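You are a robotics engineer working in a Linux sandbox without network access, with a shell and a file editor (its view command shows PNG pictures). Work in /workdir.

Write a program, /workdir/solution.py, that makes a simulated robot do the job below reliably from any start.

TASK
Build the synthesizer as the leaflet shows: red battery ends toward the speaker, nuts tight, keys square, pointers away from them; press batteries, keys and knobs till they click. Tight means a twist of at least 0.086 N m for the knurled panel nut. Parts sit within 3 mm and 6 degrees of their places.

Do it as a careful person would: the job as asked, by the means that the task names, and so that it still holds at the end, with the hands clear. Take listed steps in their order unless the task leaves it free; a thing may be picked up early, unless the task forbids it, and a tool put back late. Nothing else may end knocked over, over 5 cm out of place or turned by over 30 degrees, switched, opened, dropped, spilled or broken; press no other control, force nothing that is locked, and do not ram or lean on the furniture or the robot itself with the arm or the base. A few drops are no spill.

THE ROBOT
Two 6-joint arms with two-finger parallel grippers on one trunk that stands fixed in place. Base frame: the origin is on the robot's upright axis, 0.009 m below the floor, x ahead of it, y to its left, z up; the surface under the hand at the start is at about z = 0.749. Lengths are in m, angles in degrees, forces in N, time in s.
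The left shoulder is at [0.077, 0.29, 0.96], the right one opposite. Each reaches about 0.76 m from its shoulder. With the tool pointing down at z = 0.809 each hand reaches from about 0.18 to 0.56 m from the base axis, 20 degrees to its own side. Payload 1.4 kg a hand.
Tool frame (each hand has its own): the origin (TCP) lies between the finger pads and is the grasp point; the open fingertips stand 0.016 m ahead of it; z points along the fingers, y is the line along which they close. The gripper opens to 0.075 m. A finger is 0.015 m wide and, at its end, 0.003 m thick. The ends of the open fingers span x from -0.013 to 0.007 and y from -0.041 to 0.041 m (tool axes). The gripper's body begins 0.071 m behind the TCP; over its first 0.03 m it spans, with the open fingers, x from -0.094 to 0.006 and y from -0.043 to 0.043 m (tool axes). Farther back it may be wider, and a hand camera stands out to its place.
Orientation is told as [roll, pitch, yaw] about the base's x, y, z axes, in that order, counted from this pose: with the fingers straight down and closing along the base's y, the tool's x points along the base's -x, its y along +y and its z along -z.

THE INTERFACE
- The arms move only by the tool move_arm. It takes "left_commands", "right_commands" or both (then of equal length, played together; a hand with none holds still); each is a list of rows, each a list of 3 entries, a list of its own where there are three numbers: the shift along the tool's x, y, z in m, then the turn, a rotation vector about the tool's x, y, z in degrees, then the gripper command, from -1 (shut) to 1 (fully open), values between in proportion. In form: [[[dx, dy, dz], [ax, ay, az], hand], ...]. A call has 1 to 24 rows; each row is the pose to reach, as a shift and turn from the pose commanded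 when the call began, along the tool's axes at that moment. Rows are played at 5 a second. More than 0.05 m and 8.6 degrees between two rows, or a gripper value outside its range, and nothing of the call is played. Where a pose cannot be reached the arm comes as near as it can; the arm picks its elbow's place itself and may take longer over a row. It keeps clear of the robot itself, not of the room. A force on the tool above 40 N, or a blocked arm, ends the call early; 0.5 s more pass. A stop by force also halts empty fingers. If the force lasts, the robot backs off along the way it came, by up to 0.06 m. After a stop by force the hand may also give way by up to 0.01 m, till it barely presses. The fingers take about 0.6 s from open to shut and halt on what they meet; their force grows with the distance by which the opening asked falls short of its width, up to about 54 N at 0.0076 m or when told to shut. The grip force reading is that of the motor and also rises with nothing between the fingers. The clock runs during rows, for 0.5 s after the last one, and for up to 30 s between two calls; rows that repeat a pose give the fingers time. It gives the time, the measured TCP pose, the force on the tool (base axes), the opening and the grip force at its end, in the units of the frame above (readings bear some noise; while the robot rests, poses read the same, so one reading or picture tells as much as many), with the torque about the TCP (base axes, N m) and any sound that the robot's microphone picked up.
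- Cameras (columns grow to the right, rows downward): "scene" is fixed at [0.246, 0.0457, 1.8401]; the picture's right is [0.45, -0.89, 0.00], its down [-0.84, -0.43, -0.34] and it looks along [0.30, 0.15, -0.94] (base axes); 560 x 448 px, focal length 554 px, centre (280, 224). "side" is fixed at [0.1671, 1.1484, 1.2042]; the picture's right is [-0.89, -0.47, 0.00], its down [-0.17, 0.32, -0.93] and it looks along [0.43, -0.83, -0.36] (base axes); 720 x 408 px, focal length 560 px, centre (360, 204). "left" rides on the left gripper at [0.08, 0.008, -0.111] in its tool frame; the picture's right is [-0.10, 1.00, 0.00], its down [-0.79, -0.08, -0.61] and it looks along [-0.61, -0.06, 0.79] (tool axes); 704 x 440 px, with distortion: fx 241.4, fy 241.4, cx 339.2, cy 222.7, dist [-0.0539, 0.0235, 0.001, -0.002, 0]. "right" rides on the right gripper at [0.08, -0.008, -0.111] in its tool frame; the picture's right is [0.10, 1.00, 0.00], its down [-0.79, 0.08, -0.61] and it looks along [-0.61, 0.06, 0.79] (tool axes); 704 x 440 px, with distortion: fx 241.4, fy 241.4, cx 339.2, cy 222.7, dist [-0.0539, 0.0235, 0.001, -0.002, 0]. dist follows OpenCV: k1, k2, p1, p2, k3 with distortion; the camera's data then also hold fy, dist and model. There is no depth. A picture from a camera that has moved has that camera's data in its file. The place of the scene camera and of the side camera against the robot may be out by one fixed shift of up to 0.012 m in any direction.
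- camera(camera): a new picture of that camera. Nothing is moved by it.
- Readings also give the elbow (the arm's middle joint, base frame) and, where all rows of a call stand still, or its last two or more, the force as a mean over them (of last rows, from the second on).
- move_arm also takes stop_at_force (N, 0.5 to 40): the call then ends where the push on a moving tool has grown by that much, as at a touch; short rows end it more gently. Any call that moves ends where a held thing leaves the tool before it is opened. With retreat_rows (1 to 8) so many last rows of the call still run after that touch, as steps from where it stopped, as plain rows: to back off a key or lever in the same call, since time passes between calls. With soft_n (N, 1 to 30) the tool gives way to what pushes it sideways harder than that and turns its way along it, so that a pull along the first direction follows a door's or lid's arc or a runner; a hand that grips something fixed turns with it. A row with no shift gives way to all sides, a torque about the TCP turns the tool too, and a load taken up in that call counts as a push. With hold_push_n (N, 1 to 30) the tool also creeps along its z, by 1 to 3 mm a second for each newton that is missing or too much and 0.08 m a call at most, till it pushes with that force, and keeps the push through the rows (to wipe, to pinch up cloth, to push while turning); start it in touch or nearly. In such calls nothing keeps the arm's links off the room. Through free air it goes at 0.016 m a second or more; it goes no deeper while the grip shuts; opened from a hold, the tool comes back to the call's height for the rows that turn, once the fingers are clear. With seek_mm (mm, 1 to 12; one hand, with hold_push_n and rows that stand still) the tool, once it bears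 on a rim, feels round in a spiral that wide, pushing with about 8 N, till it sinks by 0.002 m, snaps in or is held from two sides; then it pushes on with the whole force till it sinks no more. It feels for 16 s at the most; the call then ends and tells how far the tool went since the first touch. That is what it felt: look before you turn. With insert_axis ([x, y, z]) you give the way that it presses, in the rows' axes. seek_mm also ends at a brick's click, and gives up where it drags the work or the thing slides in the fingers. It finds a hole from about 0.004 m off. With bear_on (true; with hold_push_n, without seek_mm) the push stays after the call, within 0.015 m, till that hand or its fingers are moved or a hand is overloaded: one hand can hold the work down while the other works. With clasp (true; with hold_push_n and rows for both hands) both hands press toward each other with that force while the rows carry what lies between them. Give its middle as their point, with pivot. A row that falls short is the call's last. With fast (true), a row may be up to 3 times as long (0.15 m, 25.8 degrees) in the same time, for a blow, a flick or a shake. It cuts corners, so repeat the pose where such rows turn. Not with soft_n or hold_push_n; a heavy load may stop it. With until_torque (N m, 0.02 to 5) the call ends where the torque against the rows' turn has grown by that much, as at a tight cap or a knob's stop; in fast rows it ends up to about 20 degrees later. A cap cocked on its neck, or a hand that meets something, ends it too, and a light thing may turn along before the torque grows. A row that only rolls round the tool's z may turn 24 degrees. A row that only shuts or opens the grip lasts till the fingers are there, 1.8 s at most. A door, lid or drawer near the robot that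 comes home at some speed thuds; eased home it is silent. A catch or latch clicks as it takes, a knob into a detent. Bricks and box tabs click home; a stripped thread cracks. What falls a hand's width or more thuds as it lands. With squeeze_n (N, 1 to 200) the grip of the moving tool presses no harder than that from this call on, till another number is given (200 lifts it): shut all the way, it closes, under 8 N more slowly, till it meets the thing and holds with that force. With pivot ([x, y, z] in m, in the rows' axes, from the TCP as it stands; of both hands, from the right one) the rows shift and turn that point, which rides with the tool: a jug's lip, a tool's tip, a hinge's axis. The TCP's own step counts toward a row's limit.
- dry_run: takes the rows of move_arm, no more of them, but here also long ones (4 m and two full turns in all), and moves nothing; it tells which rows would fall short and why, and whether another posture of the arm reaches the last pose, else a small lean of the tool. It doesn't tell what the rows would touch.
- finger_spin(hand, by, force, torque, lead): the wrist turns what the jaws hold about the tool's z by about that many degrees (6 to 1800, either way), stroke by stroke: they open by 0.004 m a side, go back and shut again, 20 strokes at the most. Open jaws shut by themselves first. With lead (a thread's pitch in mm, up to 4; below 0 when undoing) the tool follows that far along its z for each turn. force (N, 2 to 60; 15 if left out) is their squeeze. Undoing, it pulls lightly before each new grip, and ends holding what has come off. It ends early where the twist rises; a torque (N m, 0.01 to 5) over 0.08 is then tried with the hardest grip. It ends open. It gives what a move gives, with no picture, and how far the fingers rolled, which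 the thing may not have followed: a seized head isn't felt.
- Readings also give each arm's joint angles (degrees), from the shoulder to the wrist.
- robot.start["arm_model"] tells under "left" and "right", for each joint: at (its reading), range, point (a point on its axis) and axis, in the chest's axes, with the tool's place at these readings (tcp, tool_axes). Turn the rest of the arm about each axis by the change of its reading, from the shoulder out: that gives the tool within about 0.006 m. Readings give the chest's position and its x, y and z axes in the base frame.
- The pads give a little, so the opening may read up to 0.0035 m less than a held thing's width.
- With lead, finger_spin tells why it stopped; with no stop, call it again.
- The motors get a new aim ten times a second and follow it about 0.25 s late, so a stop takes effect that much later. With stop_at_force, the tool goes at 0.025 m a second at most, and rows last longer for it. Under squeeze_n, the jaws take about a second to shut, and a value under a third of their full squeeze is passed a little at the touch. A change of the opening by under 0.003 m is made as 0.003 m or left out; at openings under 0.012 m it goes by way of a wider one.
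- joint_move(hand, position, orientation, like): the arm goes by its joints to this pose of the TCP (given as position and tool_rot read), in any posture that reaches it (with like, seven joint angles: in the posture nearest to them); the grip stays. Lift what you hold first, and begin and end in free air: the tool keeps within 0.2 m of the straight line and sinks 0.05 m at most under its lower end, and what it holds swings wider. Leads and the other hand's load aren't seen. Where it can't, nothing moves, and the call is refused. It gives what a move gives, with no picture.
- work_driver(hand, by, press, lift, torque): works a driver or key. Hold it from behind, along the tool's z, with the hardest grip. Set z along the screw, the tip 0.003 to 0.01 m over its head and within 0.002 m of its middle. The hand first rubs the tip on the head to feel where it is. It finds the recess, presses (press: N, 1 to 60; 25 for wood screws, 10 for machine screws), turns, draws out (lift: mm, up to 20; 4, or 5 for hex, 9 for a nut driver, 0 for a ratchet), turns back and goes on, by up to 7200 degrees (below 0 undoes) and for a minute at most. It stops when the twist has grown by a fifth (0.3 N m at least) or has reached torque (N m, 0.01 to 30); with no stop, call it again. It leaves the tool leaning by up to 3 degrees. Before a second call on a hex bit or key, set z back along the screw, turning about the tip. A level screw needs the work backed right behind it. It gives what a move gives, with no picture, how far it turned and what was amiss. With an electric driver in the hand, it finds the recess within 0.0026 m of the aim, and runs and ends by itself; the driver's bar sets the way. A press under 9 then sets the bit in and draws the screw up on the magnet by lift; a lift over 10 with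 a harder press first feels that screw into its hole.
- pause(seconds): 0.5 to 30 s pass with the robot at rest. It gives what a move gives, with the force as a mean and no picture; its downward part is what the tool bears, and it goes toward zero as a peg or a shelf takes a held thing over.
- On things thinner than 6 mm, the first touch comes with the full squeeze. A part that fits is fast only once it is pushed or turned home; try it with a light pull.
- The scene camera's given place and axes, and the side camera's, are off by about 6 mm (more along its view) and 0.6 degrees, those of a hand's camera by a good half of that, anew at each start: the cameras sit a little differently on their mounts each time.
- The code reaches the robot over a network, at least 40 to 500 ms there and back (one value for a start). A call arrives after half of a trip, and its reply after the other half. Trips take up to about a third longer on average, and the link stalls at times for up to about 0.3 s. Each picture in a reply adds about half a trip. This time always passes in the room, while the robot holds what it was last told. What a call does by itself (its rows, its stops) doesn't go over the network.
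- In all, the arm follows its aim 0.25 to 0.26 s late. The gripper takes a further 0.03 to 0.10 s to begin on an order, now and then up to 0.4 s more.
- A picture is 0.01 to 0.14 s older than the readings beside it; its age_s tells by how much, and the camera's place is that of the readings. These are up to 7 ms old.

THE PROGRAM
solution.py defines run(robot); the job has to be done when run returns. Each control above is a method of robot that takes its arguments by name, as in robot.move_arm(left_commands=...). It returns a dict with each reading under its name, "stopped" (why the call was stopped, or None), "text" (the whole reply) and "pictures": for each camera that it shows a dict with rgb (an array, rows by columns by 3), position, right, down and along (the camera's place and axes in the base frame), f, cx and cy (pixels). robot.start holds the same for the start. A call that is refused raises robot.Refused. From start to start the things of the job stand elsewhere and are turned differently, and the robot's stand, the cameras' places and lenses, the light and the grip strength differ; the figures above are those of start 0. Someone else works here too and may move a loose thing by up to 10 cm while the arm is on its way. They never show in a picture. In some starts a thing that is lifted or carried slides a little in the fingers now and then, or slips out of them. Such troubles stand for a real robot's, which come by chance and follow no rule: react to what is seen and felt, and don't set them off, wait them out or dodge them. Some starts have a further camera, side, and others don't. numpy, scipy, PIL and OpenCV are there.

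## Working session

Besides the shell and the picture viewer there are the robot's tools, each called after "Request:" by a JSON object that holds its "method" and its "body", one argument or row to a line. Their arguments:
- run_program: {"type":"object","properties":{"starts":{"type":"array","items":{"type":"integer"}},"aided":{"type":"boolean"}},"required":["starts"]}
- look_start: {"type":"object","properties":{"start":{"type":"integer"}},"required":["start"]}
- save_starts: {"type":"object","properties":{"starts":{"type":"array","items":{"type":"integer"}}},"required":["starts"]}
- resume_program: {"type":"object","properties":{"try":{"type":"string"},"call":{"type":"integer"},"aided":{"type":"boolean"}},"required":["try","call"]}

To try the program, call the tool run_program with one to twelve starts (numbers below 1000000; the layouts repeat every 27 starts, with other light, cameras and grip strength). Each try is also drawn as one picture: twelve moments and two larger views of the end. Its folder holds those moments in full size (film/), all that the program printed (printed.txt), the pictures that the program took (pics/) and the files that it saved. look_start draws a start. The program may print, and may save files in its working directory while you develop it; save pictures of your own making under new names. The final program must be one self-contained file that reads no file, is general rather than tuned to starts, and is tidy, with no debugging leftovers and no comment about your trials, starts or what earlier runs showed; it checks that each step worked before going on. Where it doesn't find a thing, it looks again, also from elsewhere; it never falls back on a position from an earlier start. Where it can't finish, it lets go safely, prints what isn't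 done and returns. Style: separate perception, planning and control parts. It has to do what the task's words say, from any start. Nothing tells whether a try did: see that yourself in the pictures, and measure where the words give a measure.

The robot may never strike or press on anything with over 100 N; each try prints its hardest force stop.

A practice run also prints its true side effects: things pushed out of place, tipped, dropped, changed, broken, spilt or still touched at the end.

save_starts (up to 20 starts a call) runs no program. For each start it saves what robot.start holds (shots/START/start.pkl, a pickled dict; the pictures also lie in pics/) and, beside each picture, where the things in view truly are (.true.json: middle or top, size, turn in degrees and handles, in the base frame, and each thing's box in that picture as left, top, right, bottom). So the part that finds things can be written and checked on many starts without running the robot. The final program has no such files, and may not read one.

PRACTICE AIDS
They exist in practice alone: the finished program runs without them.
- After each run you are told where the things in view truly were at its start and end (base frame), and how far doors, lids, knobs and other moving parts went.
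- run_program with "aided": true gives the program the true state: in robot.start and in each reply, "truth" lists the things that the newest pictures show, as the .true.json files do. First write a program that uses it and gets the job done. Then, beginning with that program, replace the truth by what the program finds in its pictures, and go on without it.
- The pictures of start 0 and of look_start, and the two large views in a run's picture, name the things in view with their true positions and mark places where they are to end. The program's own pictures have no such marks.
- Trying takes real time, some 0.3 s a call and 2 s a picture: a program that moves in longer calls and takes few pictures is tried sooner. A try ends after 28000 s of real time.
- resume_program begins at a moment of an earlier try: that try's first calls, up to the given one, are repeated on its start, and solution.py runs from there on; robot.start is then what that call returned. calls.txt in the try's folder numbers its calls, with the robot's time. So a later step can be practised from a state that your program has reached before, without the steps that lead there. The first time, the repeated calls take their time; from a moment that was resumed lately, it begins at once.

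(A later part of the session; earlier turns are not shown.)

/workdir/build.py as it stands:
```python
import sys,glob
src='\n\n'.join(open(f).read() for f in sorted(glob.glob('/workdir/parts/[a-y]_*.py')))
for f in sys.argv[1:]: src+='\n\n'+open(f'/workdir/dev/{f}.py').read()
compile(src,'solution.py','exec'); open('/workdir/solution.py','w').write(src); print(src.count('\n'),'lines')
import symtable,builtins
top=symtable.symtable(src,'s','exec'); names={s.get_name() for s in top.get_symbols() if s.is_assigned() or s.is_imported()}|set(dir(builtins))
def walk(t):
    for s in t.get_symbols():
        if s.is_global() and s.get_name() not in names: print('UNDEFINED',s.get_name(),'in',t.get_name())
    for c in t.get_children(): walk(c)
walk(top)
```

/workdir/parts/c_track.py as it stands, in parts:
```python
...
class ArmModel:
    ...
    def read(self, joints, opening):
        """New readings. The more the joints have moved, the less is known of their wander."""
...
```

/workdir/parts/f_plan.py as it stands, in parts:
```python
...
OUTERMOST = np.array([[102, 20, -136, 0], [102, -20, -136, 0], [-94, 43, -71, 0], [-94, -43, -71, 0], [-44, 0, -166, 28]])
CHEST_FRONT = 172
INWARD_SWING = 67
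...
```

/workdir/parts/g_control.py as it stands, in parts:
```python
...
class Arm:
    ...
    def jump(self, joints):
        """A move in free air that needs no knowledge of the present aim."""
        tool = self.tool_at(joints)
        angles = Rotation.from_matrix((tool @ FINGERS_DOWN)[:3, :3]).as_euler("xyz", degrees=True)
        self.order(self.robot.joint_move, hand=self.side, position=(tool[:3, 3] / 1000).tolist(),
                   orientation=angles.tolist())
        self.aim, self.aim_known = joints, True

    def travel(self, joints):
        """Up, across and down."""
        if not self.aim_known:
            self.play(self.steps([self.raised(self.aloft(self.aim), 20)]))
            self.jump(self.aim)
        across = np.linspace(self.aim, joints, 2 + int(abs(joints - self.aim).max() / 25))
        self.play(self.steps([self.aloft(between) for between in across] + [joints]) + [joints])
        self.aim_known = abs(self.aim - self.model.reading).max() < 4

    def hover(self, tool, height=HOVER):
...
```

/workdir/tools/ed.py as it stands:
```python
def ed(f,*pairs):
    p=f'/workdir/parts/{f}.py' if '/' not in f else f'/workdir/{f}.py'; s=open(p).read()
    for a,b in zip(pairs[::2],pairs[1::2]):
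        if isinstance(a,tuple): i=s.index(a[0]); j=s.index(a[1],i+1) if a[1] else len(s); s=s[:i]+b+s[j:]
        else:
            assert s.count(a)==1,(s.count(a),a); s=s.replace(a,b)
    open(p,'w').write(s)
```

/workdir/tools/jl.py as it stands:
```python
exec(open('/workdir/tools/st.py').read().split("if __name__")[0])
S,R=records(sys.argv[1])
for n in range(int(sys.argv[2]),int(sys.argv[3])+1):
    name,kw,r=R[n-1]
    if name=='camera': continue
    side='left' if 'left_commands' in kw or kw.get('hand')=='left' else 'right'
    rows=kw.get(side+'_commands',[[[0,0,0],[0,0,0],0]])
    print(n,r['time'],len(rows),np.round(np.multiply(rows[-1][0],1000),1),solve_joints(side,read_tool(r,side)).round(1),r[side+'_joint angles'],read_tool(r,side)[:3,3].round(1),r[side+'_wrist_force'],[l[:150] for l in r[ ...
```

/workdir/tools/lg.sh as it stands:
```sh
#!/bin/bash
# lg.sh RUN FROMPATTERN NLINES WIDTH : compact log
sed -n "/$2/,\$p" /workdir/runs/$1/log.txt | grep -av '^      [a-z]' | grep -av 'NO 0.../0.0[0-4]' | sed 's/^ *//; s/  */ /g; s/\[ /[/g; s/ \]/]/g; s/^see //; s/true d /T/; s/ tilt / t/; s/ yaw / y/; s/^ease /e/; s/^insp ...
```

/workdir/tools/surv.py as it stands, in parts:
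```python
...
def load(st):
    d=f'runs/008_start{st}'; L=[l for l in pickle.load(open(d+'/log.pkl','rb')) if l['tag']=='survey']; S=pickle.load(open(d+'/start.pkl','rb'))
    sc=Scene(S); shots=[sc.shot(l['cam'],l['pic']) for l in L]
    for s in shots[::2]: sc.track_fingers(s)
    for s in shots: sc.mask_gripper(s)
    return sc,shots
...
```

Request:
{"method": "resume_program", "body": {
  "try": "023_start41",
  "call": 718,
  "aided": true
}}

```text
start 41: the program ran to its end; ended at 1799 s after 23 calls; force stops 0; side effects: sy cap1 is still touched; picture: runs/024_start41/film.png
truly, at the start (base frame, m): synthesizer plinth middle [0.36, 0.285, 0.777], turned 178.0 degrees; speaker middle [0.323, 0.684, 0.758], turned -72.0 degrees; circuit board middle [0.468, 0.601, 0.774], turned 80.0 degrees; front panel middle [0.576, -0.029, 0.764], turned -84.0 degrees; battery middle [0.297, 0.468, 0.759], turned 72.0 degrees; battery middle [0.352, 0.343, 0.751], turned -175.0 degrees; knurled panel nut middle [0.339, 0.058, 0.759], turned 142.0 degrees; knurled panel nut middle [0.284, 0.052, 0.751], turned 147.0 degrees; key cap middle [0.449, 0.103, 0.751], turned 126.0 degrees; key cap middle [0.505, 0.085, 0.759], turned 56.0 degrees; key cap middle [0.497, -0.038, 0.759], turned -84.0 degrees; key cap middle [0.502, -0.088, 0.759], turned -84.0 degrees; key cap middle [0.534, -0.142, 0.759], turned -175.0 degrees; red knob middle [0.303, -0.112, 0.752], turned 77.0 degrees; yellow knob middle [0.308, -0.025, 0.752], turned -12.0 degrees; green knob middle [0.418, -0.175, 0.76], turned 155.0 degrees
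truly, at the end (base frame, m): synthesizer plinth middle [0.362, 0.219, 0.784], turned -134.0 degrees; speaker middle [0.316, 0.17, 0.776], turned -93.0 degrees; circuit board middle [0.362, 0.218, 0.805], turned -134.0 degrees; front panel middle [0.362, 0.219, 0.804], turned -134.0 degrees; battery middle [0.411, 0.269, 0.785], turned -134.0 degrees; battery middle [0.368, 0.225, 0.781], turned -134.0 degrees; knurled panel nut middle [0.444, 0.302, 0.818], turned 150.0 degrees; knurled panel nut middle [0.28, 0.133, 0.806], turned 104.0 degrees; key cap middle [0.407, 0.284, 0.82], turned -133.0 degrees; key cap middle [0.506, 0.085, 0.759], turned 56.0 degrees; key cap middle [0.497, -0.038, 0.759], turned -84.0 degrees; key cap middle [0.502, -0.088, 0.759], turned -84.0 degrees; key cap middle [0.534, -0.143, 0.759], turned -175.0 degrees; red knob middle [0.412, 0.251, 0.818], turned -133.0 degrees; yellow knob middle [0.385, 0.222, 0.816], turned -136.0 degrees; green knob middle [0.357, 0.194, 0.813], turned -135.0 degrees
CRASH
```

```bash
cd /workdir && sed -n '/=== LIVE/,$p' runs/024_start41/log.txt | grep -av 'see #' | cut -c1-260 | head -40
```

```text
=== LIVE
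   sits True [ -0.2   0.6   0.    0.4   2.7 -88.9] [true d [12.1 -8.4 -1.3] yaw -91.0 tilt 0]
   sits True [ -0.2   0.6   0.    0.4   2.7 -88.9] [true d [12.1 -8.4 -1.3] yaw -91.0 tilt 0]
EXP [true d [11.5 -8.  -1.3] yaw -2.1 tilt 0]
Z [('synthesizer plinth', [0.361, 0.213, 0.777]), ('key cap', [0.407, 0.28, 0.809]), ('key cap', [0.506, 0.085, 0.759]), ('key cap', [0.497, -0.038, 0.759]), ('key cap', [0.502, -0.088, 0.759]), ('key cap', [0.534, -0.143, 0.759])]
> push_home key #719 t1729
   ease 2 [ 1.3 -0.1  4.6] 
   press  snapped False
   push_home False 
PUSH False
Z [('synthesizer plinth', [0.361, 0.213, 0.777]), ('key cap', [0.407, 0.28, 0.809]), ('key cap', [0.506, 0.085, 0.759]), ('key cap', [0.497, -0.038, 0.759]), ('key cap', [0.502, -0.088, 0.759]), ('key cap', [0.534, -0.143, 0.759])]
> pick key Move(0.3 left w18 t0 x0 final to [418. 273. 808.] -135) #732 t1782
   grip 17.4 
Z [('synthesizer plinth', [0.362, 0.219, 0.784]), ('key cap', [0.407, 0.284, 0.82]), ('key cap', [0.506, 0.085, 0.759]), ('key cap', [0.497, -0.038, 0.759]), ('key cap', [0.502, -0.088, 0.759]), ('key cap', [0.534, -0.143, 0.759])]
Traceback (most recent call last):
  File "solution.py", line 2149, in run
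    try: main(spy)
         ~~~~^^^^^
  File "solution.py", line 2234, in main
    _job_run(robot); log('LEFT',len(_A[0].to_do))
    ~~~~~~~~^^^^^^^
  File "solution.py", line 2091, in run
    assembly.build()
    ~~~~~~~~~~~~~~^^
  File "solution.py", line 1991, in build
    self.install(leftmost, seat)
    ~~~~~~~~~~~~^^^^^^^^^^^^^^^^
  File "solution.py", line 2246, in _inst6
    raise KeyError('END')
KeyError: 'END'

mem 381 cpu 96 calls 741 time 1798.5
```

```bash
cd /workdir && cat > tools/kz.py <<'EOF'
import pickle,sys
run,name=sys.argv[1:3]; ns=list(map(int,sys.argv[3:]))
f=open(f'runs/{run}/replies.pkl','rb'); pickle.load(f)
for n in range(1,max(ns)+1):
    nm,kw,r=pickle.load(f)
    if n in ns:
        T=r.get('truth') or []
        print(n,nm,r.get('heard'),[(t['centre'],t['yaw'],t['tilt']) for t in T if (name in t['name'] and t['centre'][2]>0.785) or 'plinth' in t['name']], r.get('left_wrist_force'), r.get('right_wrist_force'))
EOF
python tools/kz.py 023_start37 key 833 838 839 840 843; python tools/kz.py 023_start49 key 894 898 899 902;  python tools/kz.py 023_start41 key 703 704 705 706 710 715 718; grep -a -B1 -A1 'snap' runs/023*/log.txt | grep -a -A1 "heard: snap" | grep -a 'ease\|rub' | cut -c1-100
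```

```text
833 camera None [([0.296, 0.24, 0.779], -91.0, 0), ([0.283, 0.321, 0.81], 179.0, 0)] None None
838 move_arm None [([0.296, 0.24, 0.779], -91.0, 0), ([0.283, 0.321, 0.81], 179.0, 0)] [0.2, 0.2, 3.6] [1.5, -1.5, 0.4]
839 move_arm None [([0.296, 0.24, 0.779], -91.0, 0), ([0.283, 0.321, 0.81], 179.0, 1)] [0.8, 0.5, 9.9] [0.1, 0.0, 0.4]
840 move_arm snap [([0.296, 0.24, 0.779], -91.0, 0), ([0.283, 0.321, 0.809], 179.0, 0)] [0.8, -0.7, 18.8] [0.9, -1.6, -0.6]
843 camera None [([0.296, 0.24, 0.779], -91.0, 0), ([0.283, 0.321, 0.809], 179.0, 0)] None None
894 camera None [([0.402, 0.103, 0.764], -105.0, 0), ([0.409, 0.183, 0.794], 165.0, 0), ([0.399, 0.145, 0.794], 75.0, 0)] None None
898 move_arm None [([0.402, 0.103, 0.764], -105.0, 0), ([0.409, 0.183, 0.794], 165.0, 0), ([0.399, 0.145, 0.794], 74.0, 0)] [-2.0, 0.7, 2.0] [0.6, -0.4, 0.1]
899 move_arm snap [([0.402, 0.103, 0.764], -105.0, 0), ([0.409, 0.183, 0.794], 165.0, 0), ([0.399, 0.145, 0.794], 74.0, 0)] [-1.4, 0.7, 9.4] [0.0, 0.1, -0.5]
902 camera None [([0.402, 0.103, 0.764], -105.0, 0), ([0.409, 0.183, 0.794], 165.0, 0), ([0.399, 0.144, 0.794], 74.0, 0)] None None
703 move_arm None [([0.361, 0.213, 0.777], -134.0, 0), ([0.407, 0.28, 0.809], -133.0, 5)] [-1.6, -0.7, 2.1] [0.7, 0.4, 0.0]
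704 move_arm None [([0.361, 0.213, 0.777], -134.0, 0), ([0.407, 0.28, 0.807], -133.0, 5)] [-1.4, -0.4, 8.5] [0.4, 0.1, -0.4]
705 move_arm None [([0.361, 0.213, 0.777], -134.0, 0), ([0.407, 0.28, 0.807], -133.0, 5)] [-1.0, 1.5, 15.7] [0.2, -0.5, -0.6]
706 move_arm None [([0.361, 0.213, 0.777], -134.0, 0), ([0.407, 0.28, 0.807], -133.0, 5)] [-0.5, 0.7, 22.9] [1.2, 0.0, -0.1]
710 camera None [([0.361, 0.213, 0.777], -134.0, 0), ([0.407, 0.28, 0.809], -133.0, 0)] None None
715 move_arm snap [([0.361, 0.213, 0.777], -134.0, 0), ([0.407, 0.28, 0.809], -133.0, 0)] [-0.8, 0.6, 2.1] [0.6, -1.2, -0.3]
718 camera None [([0.361, 0.213, 0.777], -134.0, 0), ([0.407, 0.28, 0.809], -133.0, 0)] None None
runs/023_start31/log.txt-   ease 2 [1.  0.3 3.3] o0
runs/023_start31/log.txt-   ease 2 [1.  0.4 3.9] o0
runs/023_start32/log.txt-   ease 2 [1.1 0.1 3.7] o0
runs/023_start34/log.txt-   ease 2 [ 1.1 -0.2  5.6] o0
runs/023_start35/log.txt-   ease 2 [0.6 0.2 4.2] o0
runs/023_start40/log.txt-   ease 2 [ 0.8 -0.9  3.2] o0
runs/023_start40/log.txt-   ease 2 [ 0.5 -1.   3.2] o0
runs/023_start40/log.txt-   ease 2 [-0.2  0.3  2.1] o0
runs/023_start41/log.txt-   ease 2 [-0.  0.  6.] o0
runs/023_start41/log.txt-   ease 2 [ 1.6 -0.7  3.9] 
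runs/023_start41/log.txt-   ease 2 [ 0.8 -0.3  3.7] 
```

```bash
cd /workdir && python build.py log job; rm -rf runs/024*; cat > tools/ctx.sh <<'EOF'
#!/bin/bash
# ctx.sh RUN [before] [after] [width]: the steps around each setback or repeated survey
/workdir/tools/lg.sh $1 'install' 3000 9000 | sed -E 's/#[0-9]+ (panel|board|plinth) 0\...\/[01]\...; //g; s/ move_arm [0-9.]*//g; s/(grip 1[456]\.. ; ){3,}/grips; /g' | grep -a -B${2:-2} -A${3:-1} '^!!\|^> survey' | cut -c1-${4:-330}
EOF
chmod +x tools/ctx.sh; for s in 34 37 40 49; do echo "=== $s"; tools/ctx.sh 023_start$s; done
```

```text
2234 lines
=== 34
> install battery #94 t193; 
> inspect battery #94 t193; 
> survey #94 t193; sight speaker 0 0.83@305,458,t0 0.20@368,-280,t64; sight battery 0 0.80@391,311,t1 -0.00@402,-201,t0; sight red knob 0 0.72@430,-200,t0 0.01@413,312,t0; sight yellow knob 0 0.71@259,-79,t0 0.17@382,-288,t0; sight green knob 0 0.77@382,-288,t0 -0.08@389,-202,t0; sight blue knob 0 0.65@387,-202,t0 0.01@515,-293,
> pick battery Move(0.3 left w14 t0 x0 final to [288. 93. 765.] -89) #142 t282; #144 battery 0.77/0.89; #146 battery 0.63/0.88; grip 13.0 ; 
--
> inspect key #833 t1850; sight key 0 0.70@513,-296,t0; in table [513.3 -296.2 6.9] [52.2 0.1 -0.2][T[-4.7 -7.2 5.] y179.2 t0]; 
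> pick key Move(5.1 right w18 t20 x-4 relay to [436. -216. 751.] -30) #839 t1860; #841 key 0.69/1.00; e8 [-1.9 0.1 -0.9] ; #845 key 0.58/1.00; e8 [4. -1.4 4.5] ; e8 [5.4 -2.4 6.4] ; e8 [5.8 -1.7 8.9] ; 
!! pick Setback the fingers don't get around the key #848; 
> inspect key #850 t1887; sight key 0 0.66@513,-296,t0 0.16@510,-287,t0; in table [513. -296.1 6.8] [52.4 0. -0.2][T[-5. -8.1 4.9] y179.4 t0]; 
=== 37
> install nut #237 t506; 
> inspect nut #237 t506; sight nut 0 0.28@507,8,t0 0.27@506,-39,t0; sight nut 51 -0.10@588,-128,t0; 
> survey #244 t523; sight red knob 0 0.77@361,-134,t0 0.05@734,266,t90; sight yellow knob 0 0.71@322,20,t0 0.10@217,-33,t0; sight green knob 0 0.76@219,-21,t0 -0.10@395,-99,t0; sight blue knob 0 0.76@393,-99,t0 -0.09@376,-186,t0; sight key 0 0.84@505,-115,t1 0.82@507,-15,t0 0.81@503,-165,t0 0.79@506,-65,t0 0.78@507,35,t0 0.41@36
> pick nut Move(2.4 right w18 t0 x0 relay to [292. -36. 755.] 30) #292 t603; #294 nut 0.61/0.72; #296 nut 0.75/0.72; grip 15.2 ; 
--
> inspect nut #421 t924; sight nut 0 0.89@372,-187,t0 0.77@372,-187,t0; in table [372. -187. 14.4] [0.7 -0. 0.1][T[-4. -1. 3.2] y19.7 t0]; 
> pick nut Move(0.7 right w18 t0 x0 final to [288. 123. 810.] -31) #432 t939; #434 nut NO 0.26/0.72; 
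!! pick Setback the nut isn't where it was #434; 
> inspect nut #436 t952; sight nut 0 0.76@435,-108,t0 0.71@434,-108,t0; in table [434.8 -107.9 14.3] [9.4 0.1 0.1][T[-4.2 0.1 3.1] y25.4 t0]; 
--
> inspect green knob #671 t1502; sight green knob 0 0.74@219,-21,t1; in table [219.3 -21.2 7.9] [-150.5 -0.5 0.4][T[-4.7 -0.2 2.7] y-1.5 t0]; 
> pick green knob Move(0.7 left w18 t0 x0 final to [302. 221. 812.] -91) #677 t1512; # 678 ["left hand out of reach, approached as far as the arm can: row 15 (row 15: the arm would meet the robot's body; short by 0.013 m and 0.0 degrees)"]; #679 knob 0.77/1.00; e8 [-0.9 0.3 12.5] ; e8 [-1.2 1.3 8.1] ; e8 [-0.2 -0.1 7.9] ; #683 k
!! pick Setback stopped in row 3 (left hand): the held thing left the tool; the commanded pose is now the measured one #689; 
> inspect green knob #692 t1547; sight green knob 0 0.68@212,-15,t0; in table [211.8 -15.2 8.1] [-140.9 -0.3 -0.][T[-5.2 -0.2 3.] y-0.9 t0]; 
> pick green knob Move(3.0 left w18 t30 x-6 relay to [400. 300. 757.] -90) #700 t1559; #702 knob 0.72/1.00; e8 [0.4 -0.2 -6.] ; e8 [-0.3 -0.1 -5.5] ; e8 [-0. 0.2 -3.9] ; #706 knob 0.72/1.00; grip 16.4 ; 
> lay green knob Move(3.0 left w18 t30 x-6 relay to [400. 300. 757.] -90) #709 t1580; #711 knob 0.76/0.56; see_load True [6. 0.9 -7.9 2. -0.1 1.7]; e5 [0.4 -2.3 9.] ; 
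!! lay Setback something lies under the green knob #712; 
> lay green knob Move(0.0 left w18 t30 x-6 relay to [212. -15. 758.] -140) #713 t1590; #715 knob 0.78/0.59; see_load True [1.8 0.3 -1.4 0.5 1.7 2.]; e5 [-1.1 -1.4 1.1] ; 
=== 40
> inspect battery #71 t155; sight battery 0 0.59@359,575,t1 0.53@303,483,t0; in table [359.4 574.8 14.4] [-115.3 1. 0.][T[-16.6 -1.2 7.4] y0.7 t9]; 
> pick battery Move(0.6 left w14 t0 x0 final to [298. 303. 774.] -89) #77 t165; #79 battery 0.50/0.89; e8 [-1.6 -0.5 -1.1] ; #83 battery 0.39/0.89; e8 [0.9 1.4 9.] ; e8 [1.9 1.8 10.9] ; e8 [2.5 2.6 12.4] ; 
!! pick Setback the fingers don't get around the battery #86; 
> inspect battery #88 t191; sight battery 0 0.51@303,483,t1 0.50@359,575,t1; in table [303.2 483. 6.5] [158.2 -0.6 0.][T[-16.8 -2. 7.5] y1.2 t9]; 
--
> install battery #113 t246; 
> inspect battery #113 t246; 
> survey #113 t246; sight speaker 0 0.57@371,415,t49 0.23@367,558,t66; sight battery 0 0.43@365,587,t21 0.09@285,299,t3; sight battery 14 0.52@359,574,t0 0.03@565,447,t0; sight red knob 0 0.57@450,-11,t0 0.10@163,190,t90; sight yellow knob 0 0.59@353,55,t0 0.13@329,-16,t0; sight green knob 0 0.32@329,-17,t0 0.01@729,373,t0; sigh
> pick battery Move(0.6 left w14 t0 x0 final to [299. 239. 773.] -90) #161 t338; #163 battery 0.48/0.89; #165 battery 0.43/0.90; grip 12.9 ; 
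--
> inspect speaker #178 t372; sight speaker 0 0.62@372,415,t49 0.38@372,415,t45; in table [371.7 415. 14.1] [-88.5 49.3 -2.8][T[-15.3 -3. 7.] y130.5 t49]; 
> pick speaker Move(2.5 left w40 t30 x-6 relay to [400. 300. 754.] -90) #184 t381; #186 speaker 0.89/0.78; #188 speaker 0.82/0.78; grip 38.8 ; # 191 the held thing left the tool; the commanded pose is now the []; 
!! pick Setback stopped in row 3 (left hand): the held thing left the tool; the commanded pose is now the measured one #191; 
> inspect speaker #194 t404; sight speaker 0 0.81@368,420,t0; in table [367.5 419.6 10.4] [-2.4 -0.3 0.1][T[-16.5 -2.4 7.3] y-127.4 t0]; 
--
> pick front panel Move(5.9 left w58 t30 x-64 final to [300. 230. 796.] -89) #289 t592; e8 [1.6 1.9 -1.8] ; e8 [2. 0.6 3.1] ; e8 [1.9 -1.3 4.] ; grip 57.5 ; 
> fit front panel Move(5.9 left w58 t30 x-64 final to [300. 230. 796.] -89) #298 t614; # 299 the held thing left the tool; the commanded pose is now the []; 
!! fit Setback stopped in row 1 (left hand): the held thing left the tool; the commanded pose is now the measured one #299; 
> inspect front panel #302 t618; in table [596.3 -2.7 18.5] [-78.2 -1.5 11.6][T[-13.7 -2.7 8.8] y-0.2 t11]; 
--
> install green knob #688 t1503; 
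> inspect green knob #688 t1503; 
> survey #688 t1503; sight green knob 0 0.49@329,-10,t0 -0.05@394,1,t1; sight blue knob 0 0.62@394,1,t0 -0.11@575,-96,t0; sight key 0 0.75@569,-100,t0 0.74@548,-67,t0 0.72@544,-18,t0 0.69@540,33,t0 0.63@535,82,t0 0.34@657,-127,t45; survey ; sight green knob 0 0.63@330,-10,t0; in table [329.8 -10.4 7.7] [177.5 0.2 0.3][T[-15.2 -5
> pick green knob Move(0.2 left w18 t0 x0 final to [310. 210. 807.] -90) #737 t1571; #742 knob 0.62/1.00; #744 knob 0.64/1.00; grip 16.8 ; 
--
> inspect key #788 t1675; sight key 0 0.66@534,82,t0; in table [534.4 82.5 14.2] [9.6 -0.3 -0.1][T[-14.6 -5.5 5.7] y90.6 t0]; 
> pick key Move(2.8 left w18 t10 x-2 final to [283. 311. 807.] 90) #794 t1684; #796 key 0.66/1.00; e8 [0.5 -0.3 2.9] ; #800 key NO 0.32/1.00; 
!! pick Setback the key isn't under the hand #800; 
> inspect key #802 t1700; sight key 0 0.63@535,82,t0 0.16@625,110,t90; in table [534.8 82.4 14.3] [99.1 0. -0.1][T[-14.2 -5.6 5.8] y-179.9 t0]; 
=== 49
> inspect key #933 t2289; sight key 0 0.77@553,-277,t0 0.08@544,-298,t0; in table [553.1 -277. 15.] [74.6 0.3 -0.][T[-6.9 -7. 5.4] y179.6 t0]; 
> pick key Move(1.6 right w18 t0 x0 final to [373. 67. 800.] -16) #940 t2305; #943 key NO 0.03/0.83; 
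!! pick Setback the key isn't where it was #943; 
> inspect key #945 t2317; sight key 0 0.65@625,-226,t0 -0.02@553,-277,t0; in table [624.6 -226. 14.9] [77.8 0.1 -0.2][T[-6.4 -6. 5.3] y179.8 t0]; 
```

```bash
cd /workdir && python tools/blk.py 023_start37 678 680 684 686 2>&1 | cut -c1-200; grep -a "robot's body" runs/0*/log.txt | cut -c1-220 | head -20; cat tools/blk.py; tools/lg.sh 023_start37 'pick green knob' 1 1200
```

```text
678 left [220. -25. 824.] x [-0.26  0.97 -0.02] z [-0.01 -0.03 -1.  ] [-65.  35.  94.  47.   2.  13.] [0.1, -0.9, 0.9] [0.0, 0.04, 0.04]
680 left [218. -21. 797.] x [-0.25  0.97 -0.01] z [-0.01 -0.01 -1.  ] [-65.  38.  97.  43.   2.  13.] [0.0, 0.5, -0.4] [0.02, -0.01, 0.02]
    green knob12 17.7@[-5. 17. 14.] 40.0@[  5.  16. -21.]
684 left [219. -20. 775.] x [-0.25  0.97 -0.01] z [-0.   -0.01 -1.  ] [-65.  40.  98.  38.   2.  13.] [-0.8, 0.5, 0.1] [-0.05, 0.02, -0.03]
    table 11.1@[ 6. 17. 14.] 46.5@[  5.  26. -21.]
    green knob12 6.9@[ -5. -15.  14.] 30.8@[  5. -26. -21.]
686 left [220. -22. 771.] x [-0.25  0.97 -0.02] z [-0.   -0.02 -1.  ] [-65.  41.  98.  38.   2.  13.] [-0.5, 0.2, -1.3] [-0.01, 0.01, 0.01]
    table 7.3@[ 6. 17. 14.] 42.8@[  5.  26. -21.]
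    green knob12 6.5@[  6. -15.  14.] 27.1@[  5. -26. -21.]
runs/023_start37/log.txt:  # 678 move_arm 1516.0  ["left hand out of reach, approached as far as the arm can: row 15 (row 15: the arm would meet the robot's body; short by 0.013 m and 0.0 degrees)"]
# blk.py RUN n : hand pose after call n and its nearest points to things
exec(open('/workdir/tools/st.py').read().split("if __name__")[0])
for a in sys.argv[1:]:
    if 'start' in a: r=Run(a); continue
    n=int(a); k=[k for k in r.S if k<n][-1]; sh=r.at(k); sc=r.sc; sc.readings=r.R[n-1][2]; sc.catch_up(); arm=sc.arms[sh.side]; T=arm.pose
    P,_=hand_points(arm.opening); W=carry(T,P); G={'table':W[:,2]-sc.table.pose[2,3]}
    for i,b in enumerate(sc.known()): G[b.name+str(i)]=b.shape.distance(carry(inv(b.pose),W),40)
    print(n,sh.side,T[:3,3].round(),'x',T[:3,0],'z',T[:3,2],arm.reading.round(),sc.readings[sh.side+'_wrist_force'],sc.readings[sh.side+'_ft_torque'])
    for nm,g in G.items():
        if g.min()<30: print('   ',nm,*[f'{g[m].min():.1f}@{P[m][g[m].argmin()].round()}' for m in (P[:,2]>-20,P[:,2]<-20)])
```

```bash
cd /workdir && cat > /tmp/t.py <<'EOF'
import pickle,sys,glob,collections,re
C=collections.Counter()
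for run in sorted(glob.glob('runs/023*')):
    f=open(f'{run}/replies.pkl','rb'); pickle.load(f); n=0
    while True:
        try: nm,kw,r=pickle.load(f)
        except EOFError: break
        n+=1
        if isinstance(r,str): print(run,n,r); continue
        if nm=='camera': continue
        for l in r['text'].split('\n'):
            if l and not l.startswith(('left_','right_','chest','time','stop','heard')):
                C[re.sub(r'[\d.]+','#',l)[:170]]+=1
                if 'short by' in l: print(run,n,len(kw.get('left_commands') or kw.get('right_commands') or []),l[60:260])
for k,v in C.most_common(12): print(v,k)
EOF
python /tmp/t.py; python tools/jl.py 023_start37 677 681 2>&1 | cut -c1-200 | head
```

```text
runs/023_start37 678 16 w 15 (row 15: the arm would meet the robot's body; short by 0.013 m and 0.0 degrees)
4361 left joints allow a turn about the tool's z of: [#, -#]
1814 right joints allow a turn about the tool's z of: [#, -#]
45 left joints allow a turn about the tool's z of: [#, #]
14 right joints allow a turn about the tool's z of: [#, #]
1 left hand out of reach, approached as far as the arm can: row # (row #: the arm would meet the robot's body; short by # m and # degrees)
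678 1516.0 16 [ 27.4 -23.4  49.5] [-64.8  35.4  94.   47.3   1.9  12.6] [64.8, 35.4, 0.0, 93.9, 47.3, 88.2, -12.6] [221.8 -34.6 823.6] [0.1, -0.9, 0.9] ["left hand out of reach, approached as far as t
680 1519.9 16 [ 0.7 -0.5 18.9] [-65.   38.   96.5  43.    1.6  13.1] [65.0, 38.0, 0.0, 96.6, 42.9, 88.4, -13.1] [219.7 -30.5 796.7] [0.0, 0.5, -0.4] ["left joints allow a turn about the tool's z of: [
681 1523.4 14 [0.2 0.3 3.1] [-65.   38.3  97.2  42.    1.6  13.2] [65.0, 38.4, 0.0, 97.1, 42.1, 88.4, -13.1] [219.3 -29.5 792.3] [-0.4, 0.7, 0.4] ["left joints allow a turn about the tool's z of: [20.
```

```bash
cd /workdir && cat > /tmp/e.py <<'EOF'
exec(open('tools/ed.py').read())
ed('g_control',
'''        self.aim_known = abs(self.aim - self.model.reading).max() < 4
''','''        fell_short = "short by" in self.scene.readings["text"]
        self.aim_known = abs(self.aim - self.model.reading).max() < 4 and not fell_short
        if fell_short:
            with contextlib.suppress(Setback):
                self.jump(joints)
''')
ed('f_plan','CHEST_FRONT = 172','CHEST_FRONT = 175')
EOF
python /tmp/e.py && python build.py log job; rm -rf runs/019*; df -h /workdir | tail -1
```

```text
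2238 lines
/dev/vda        252G  3.4G   78G   5% /
```

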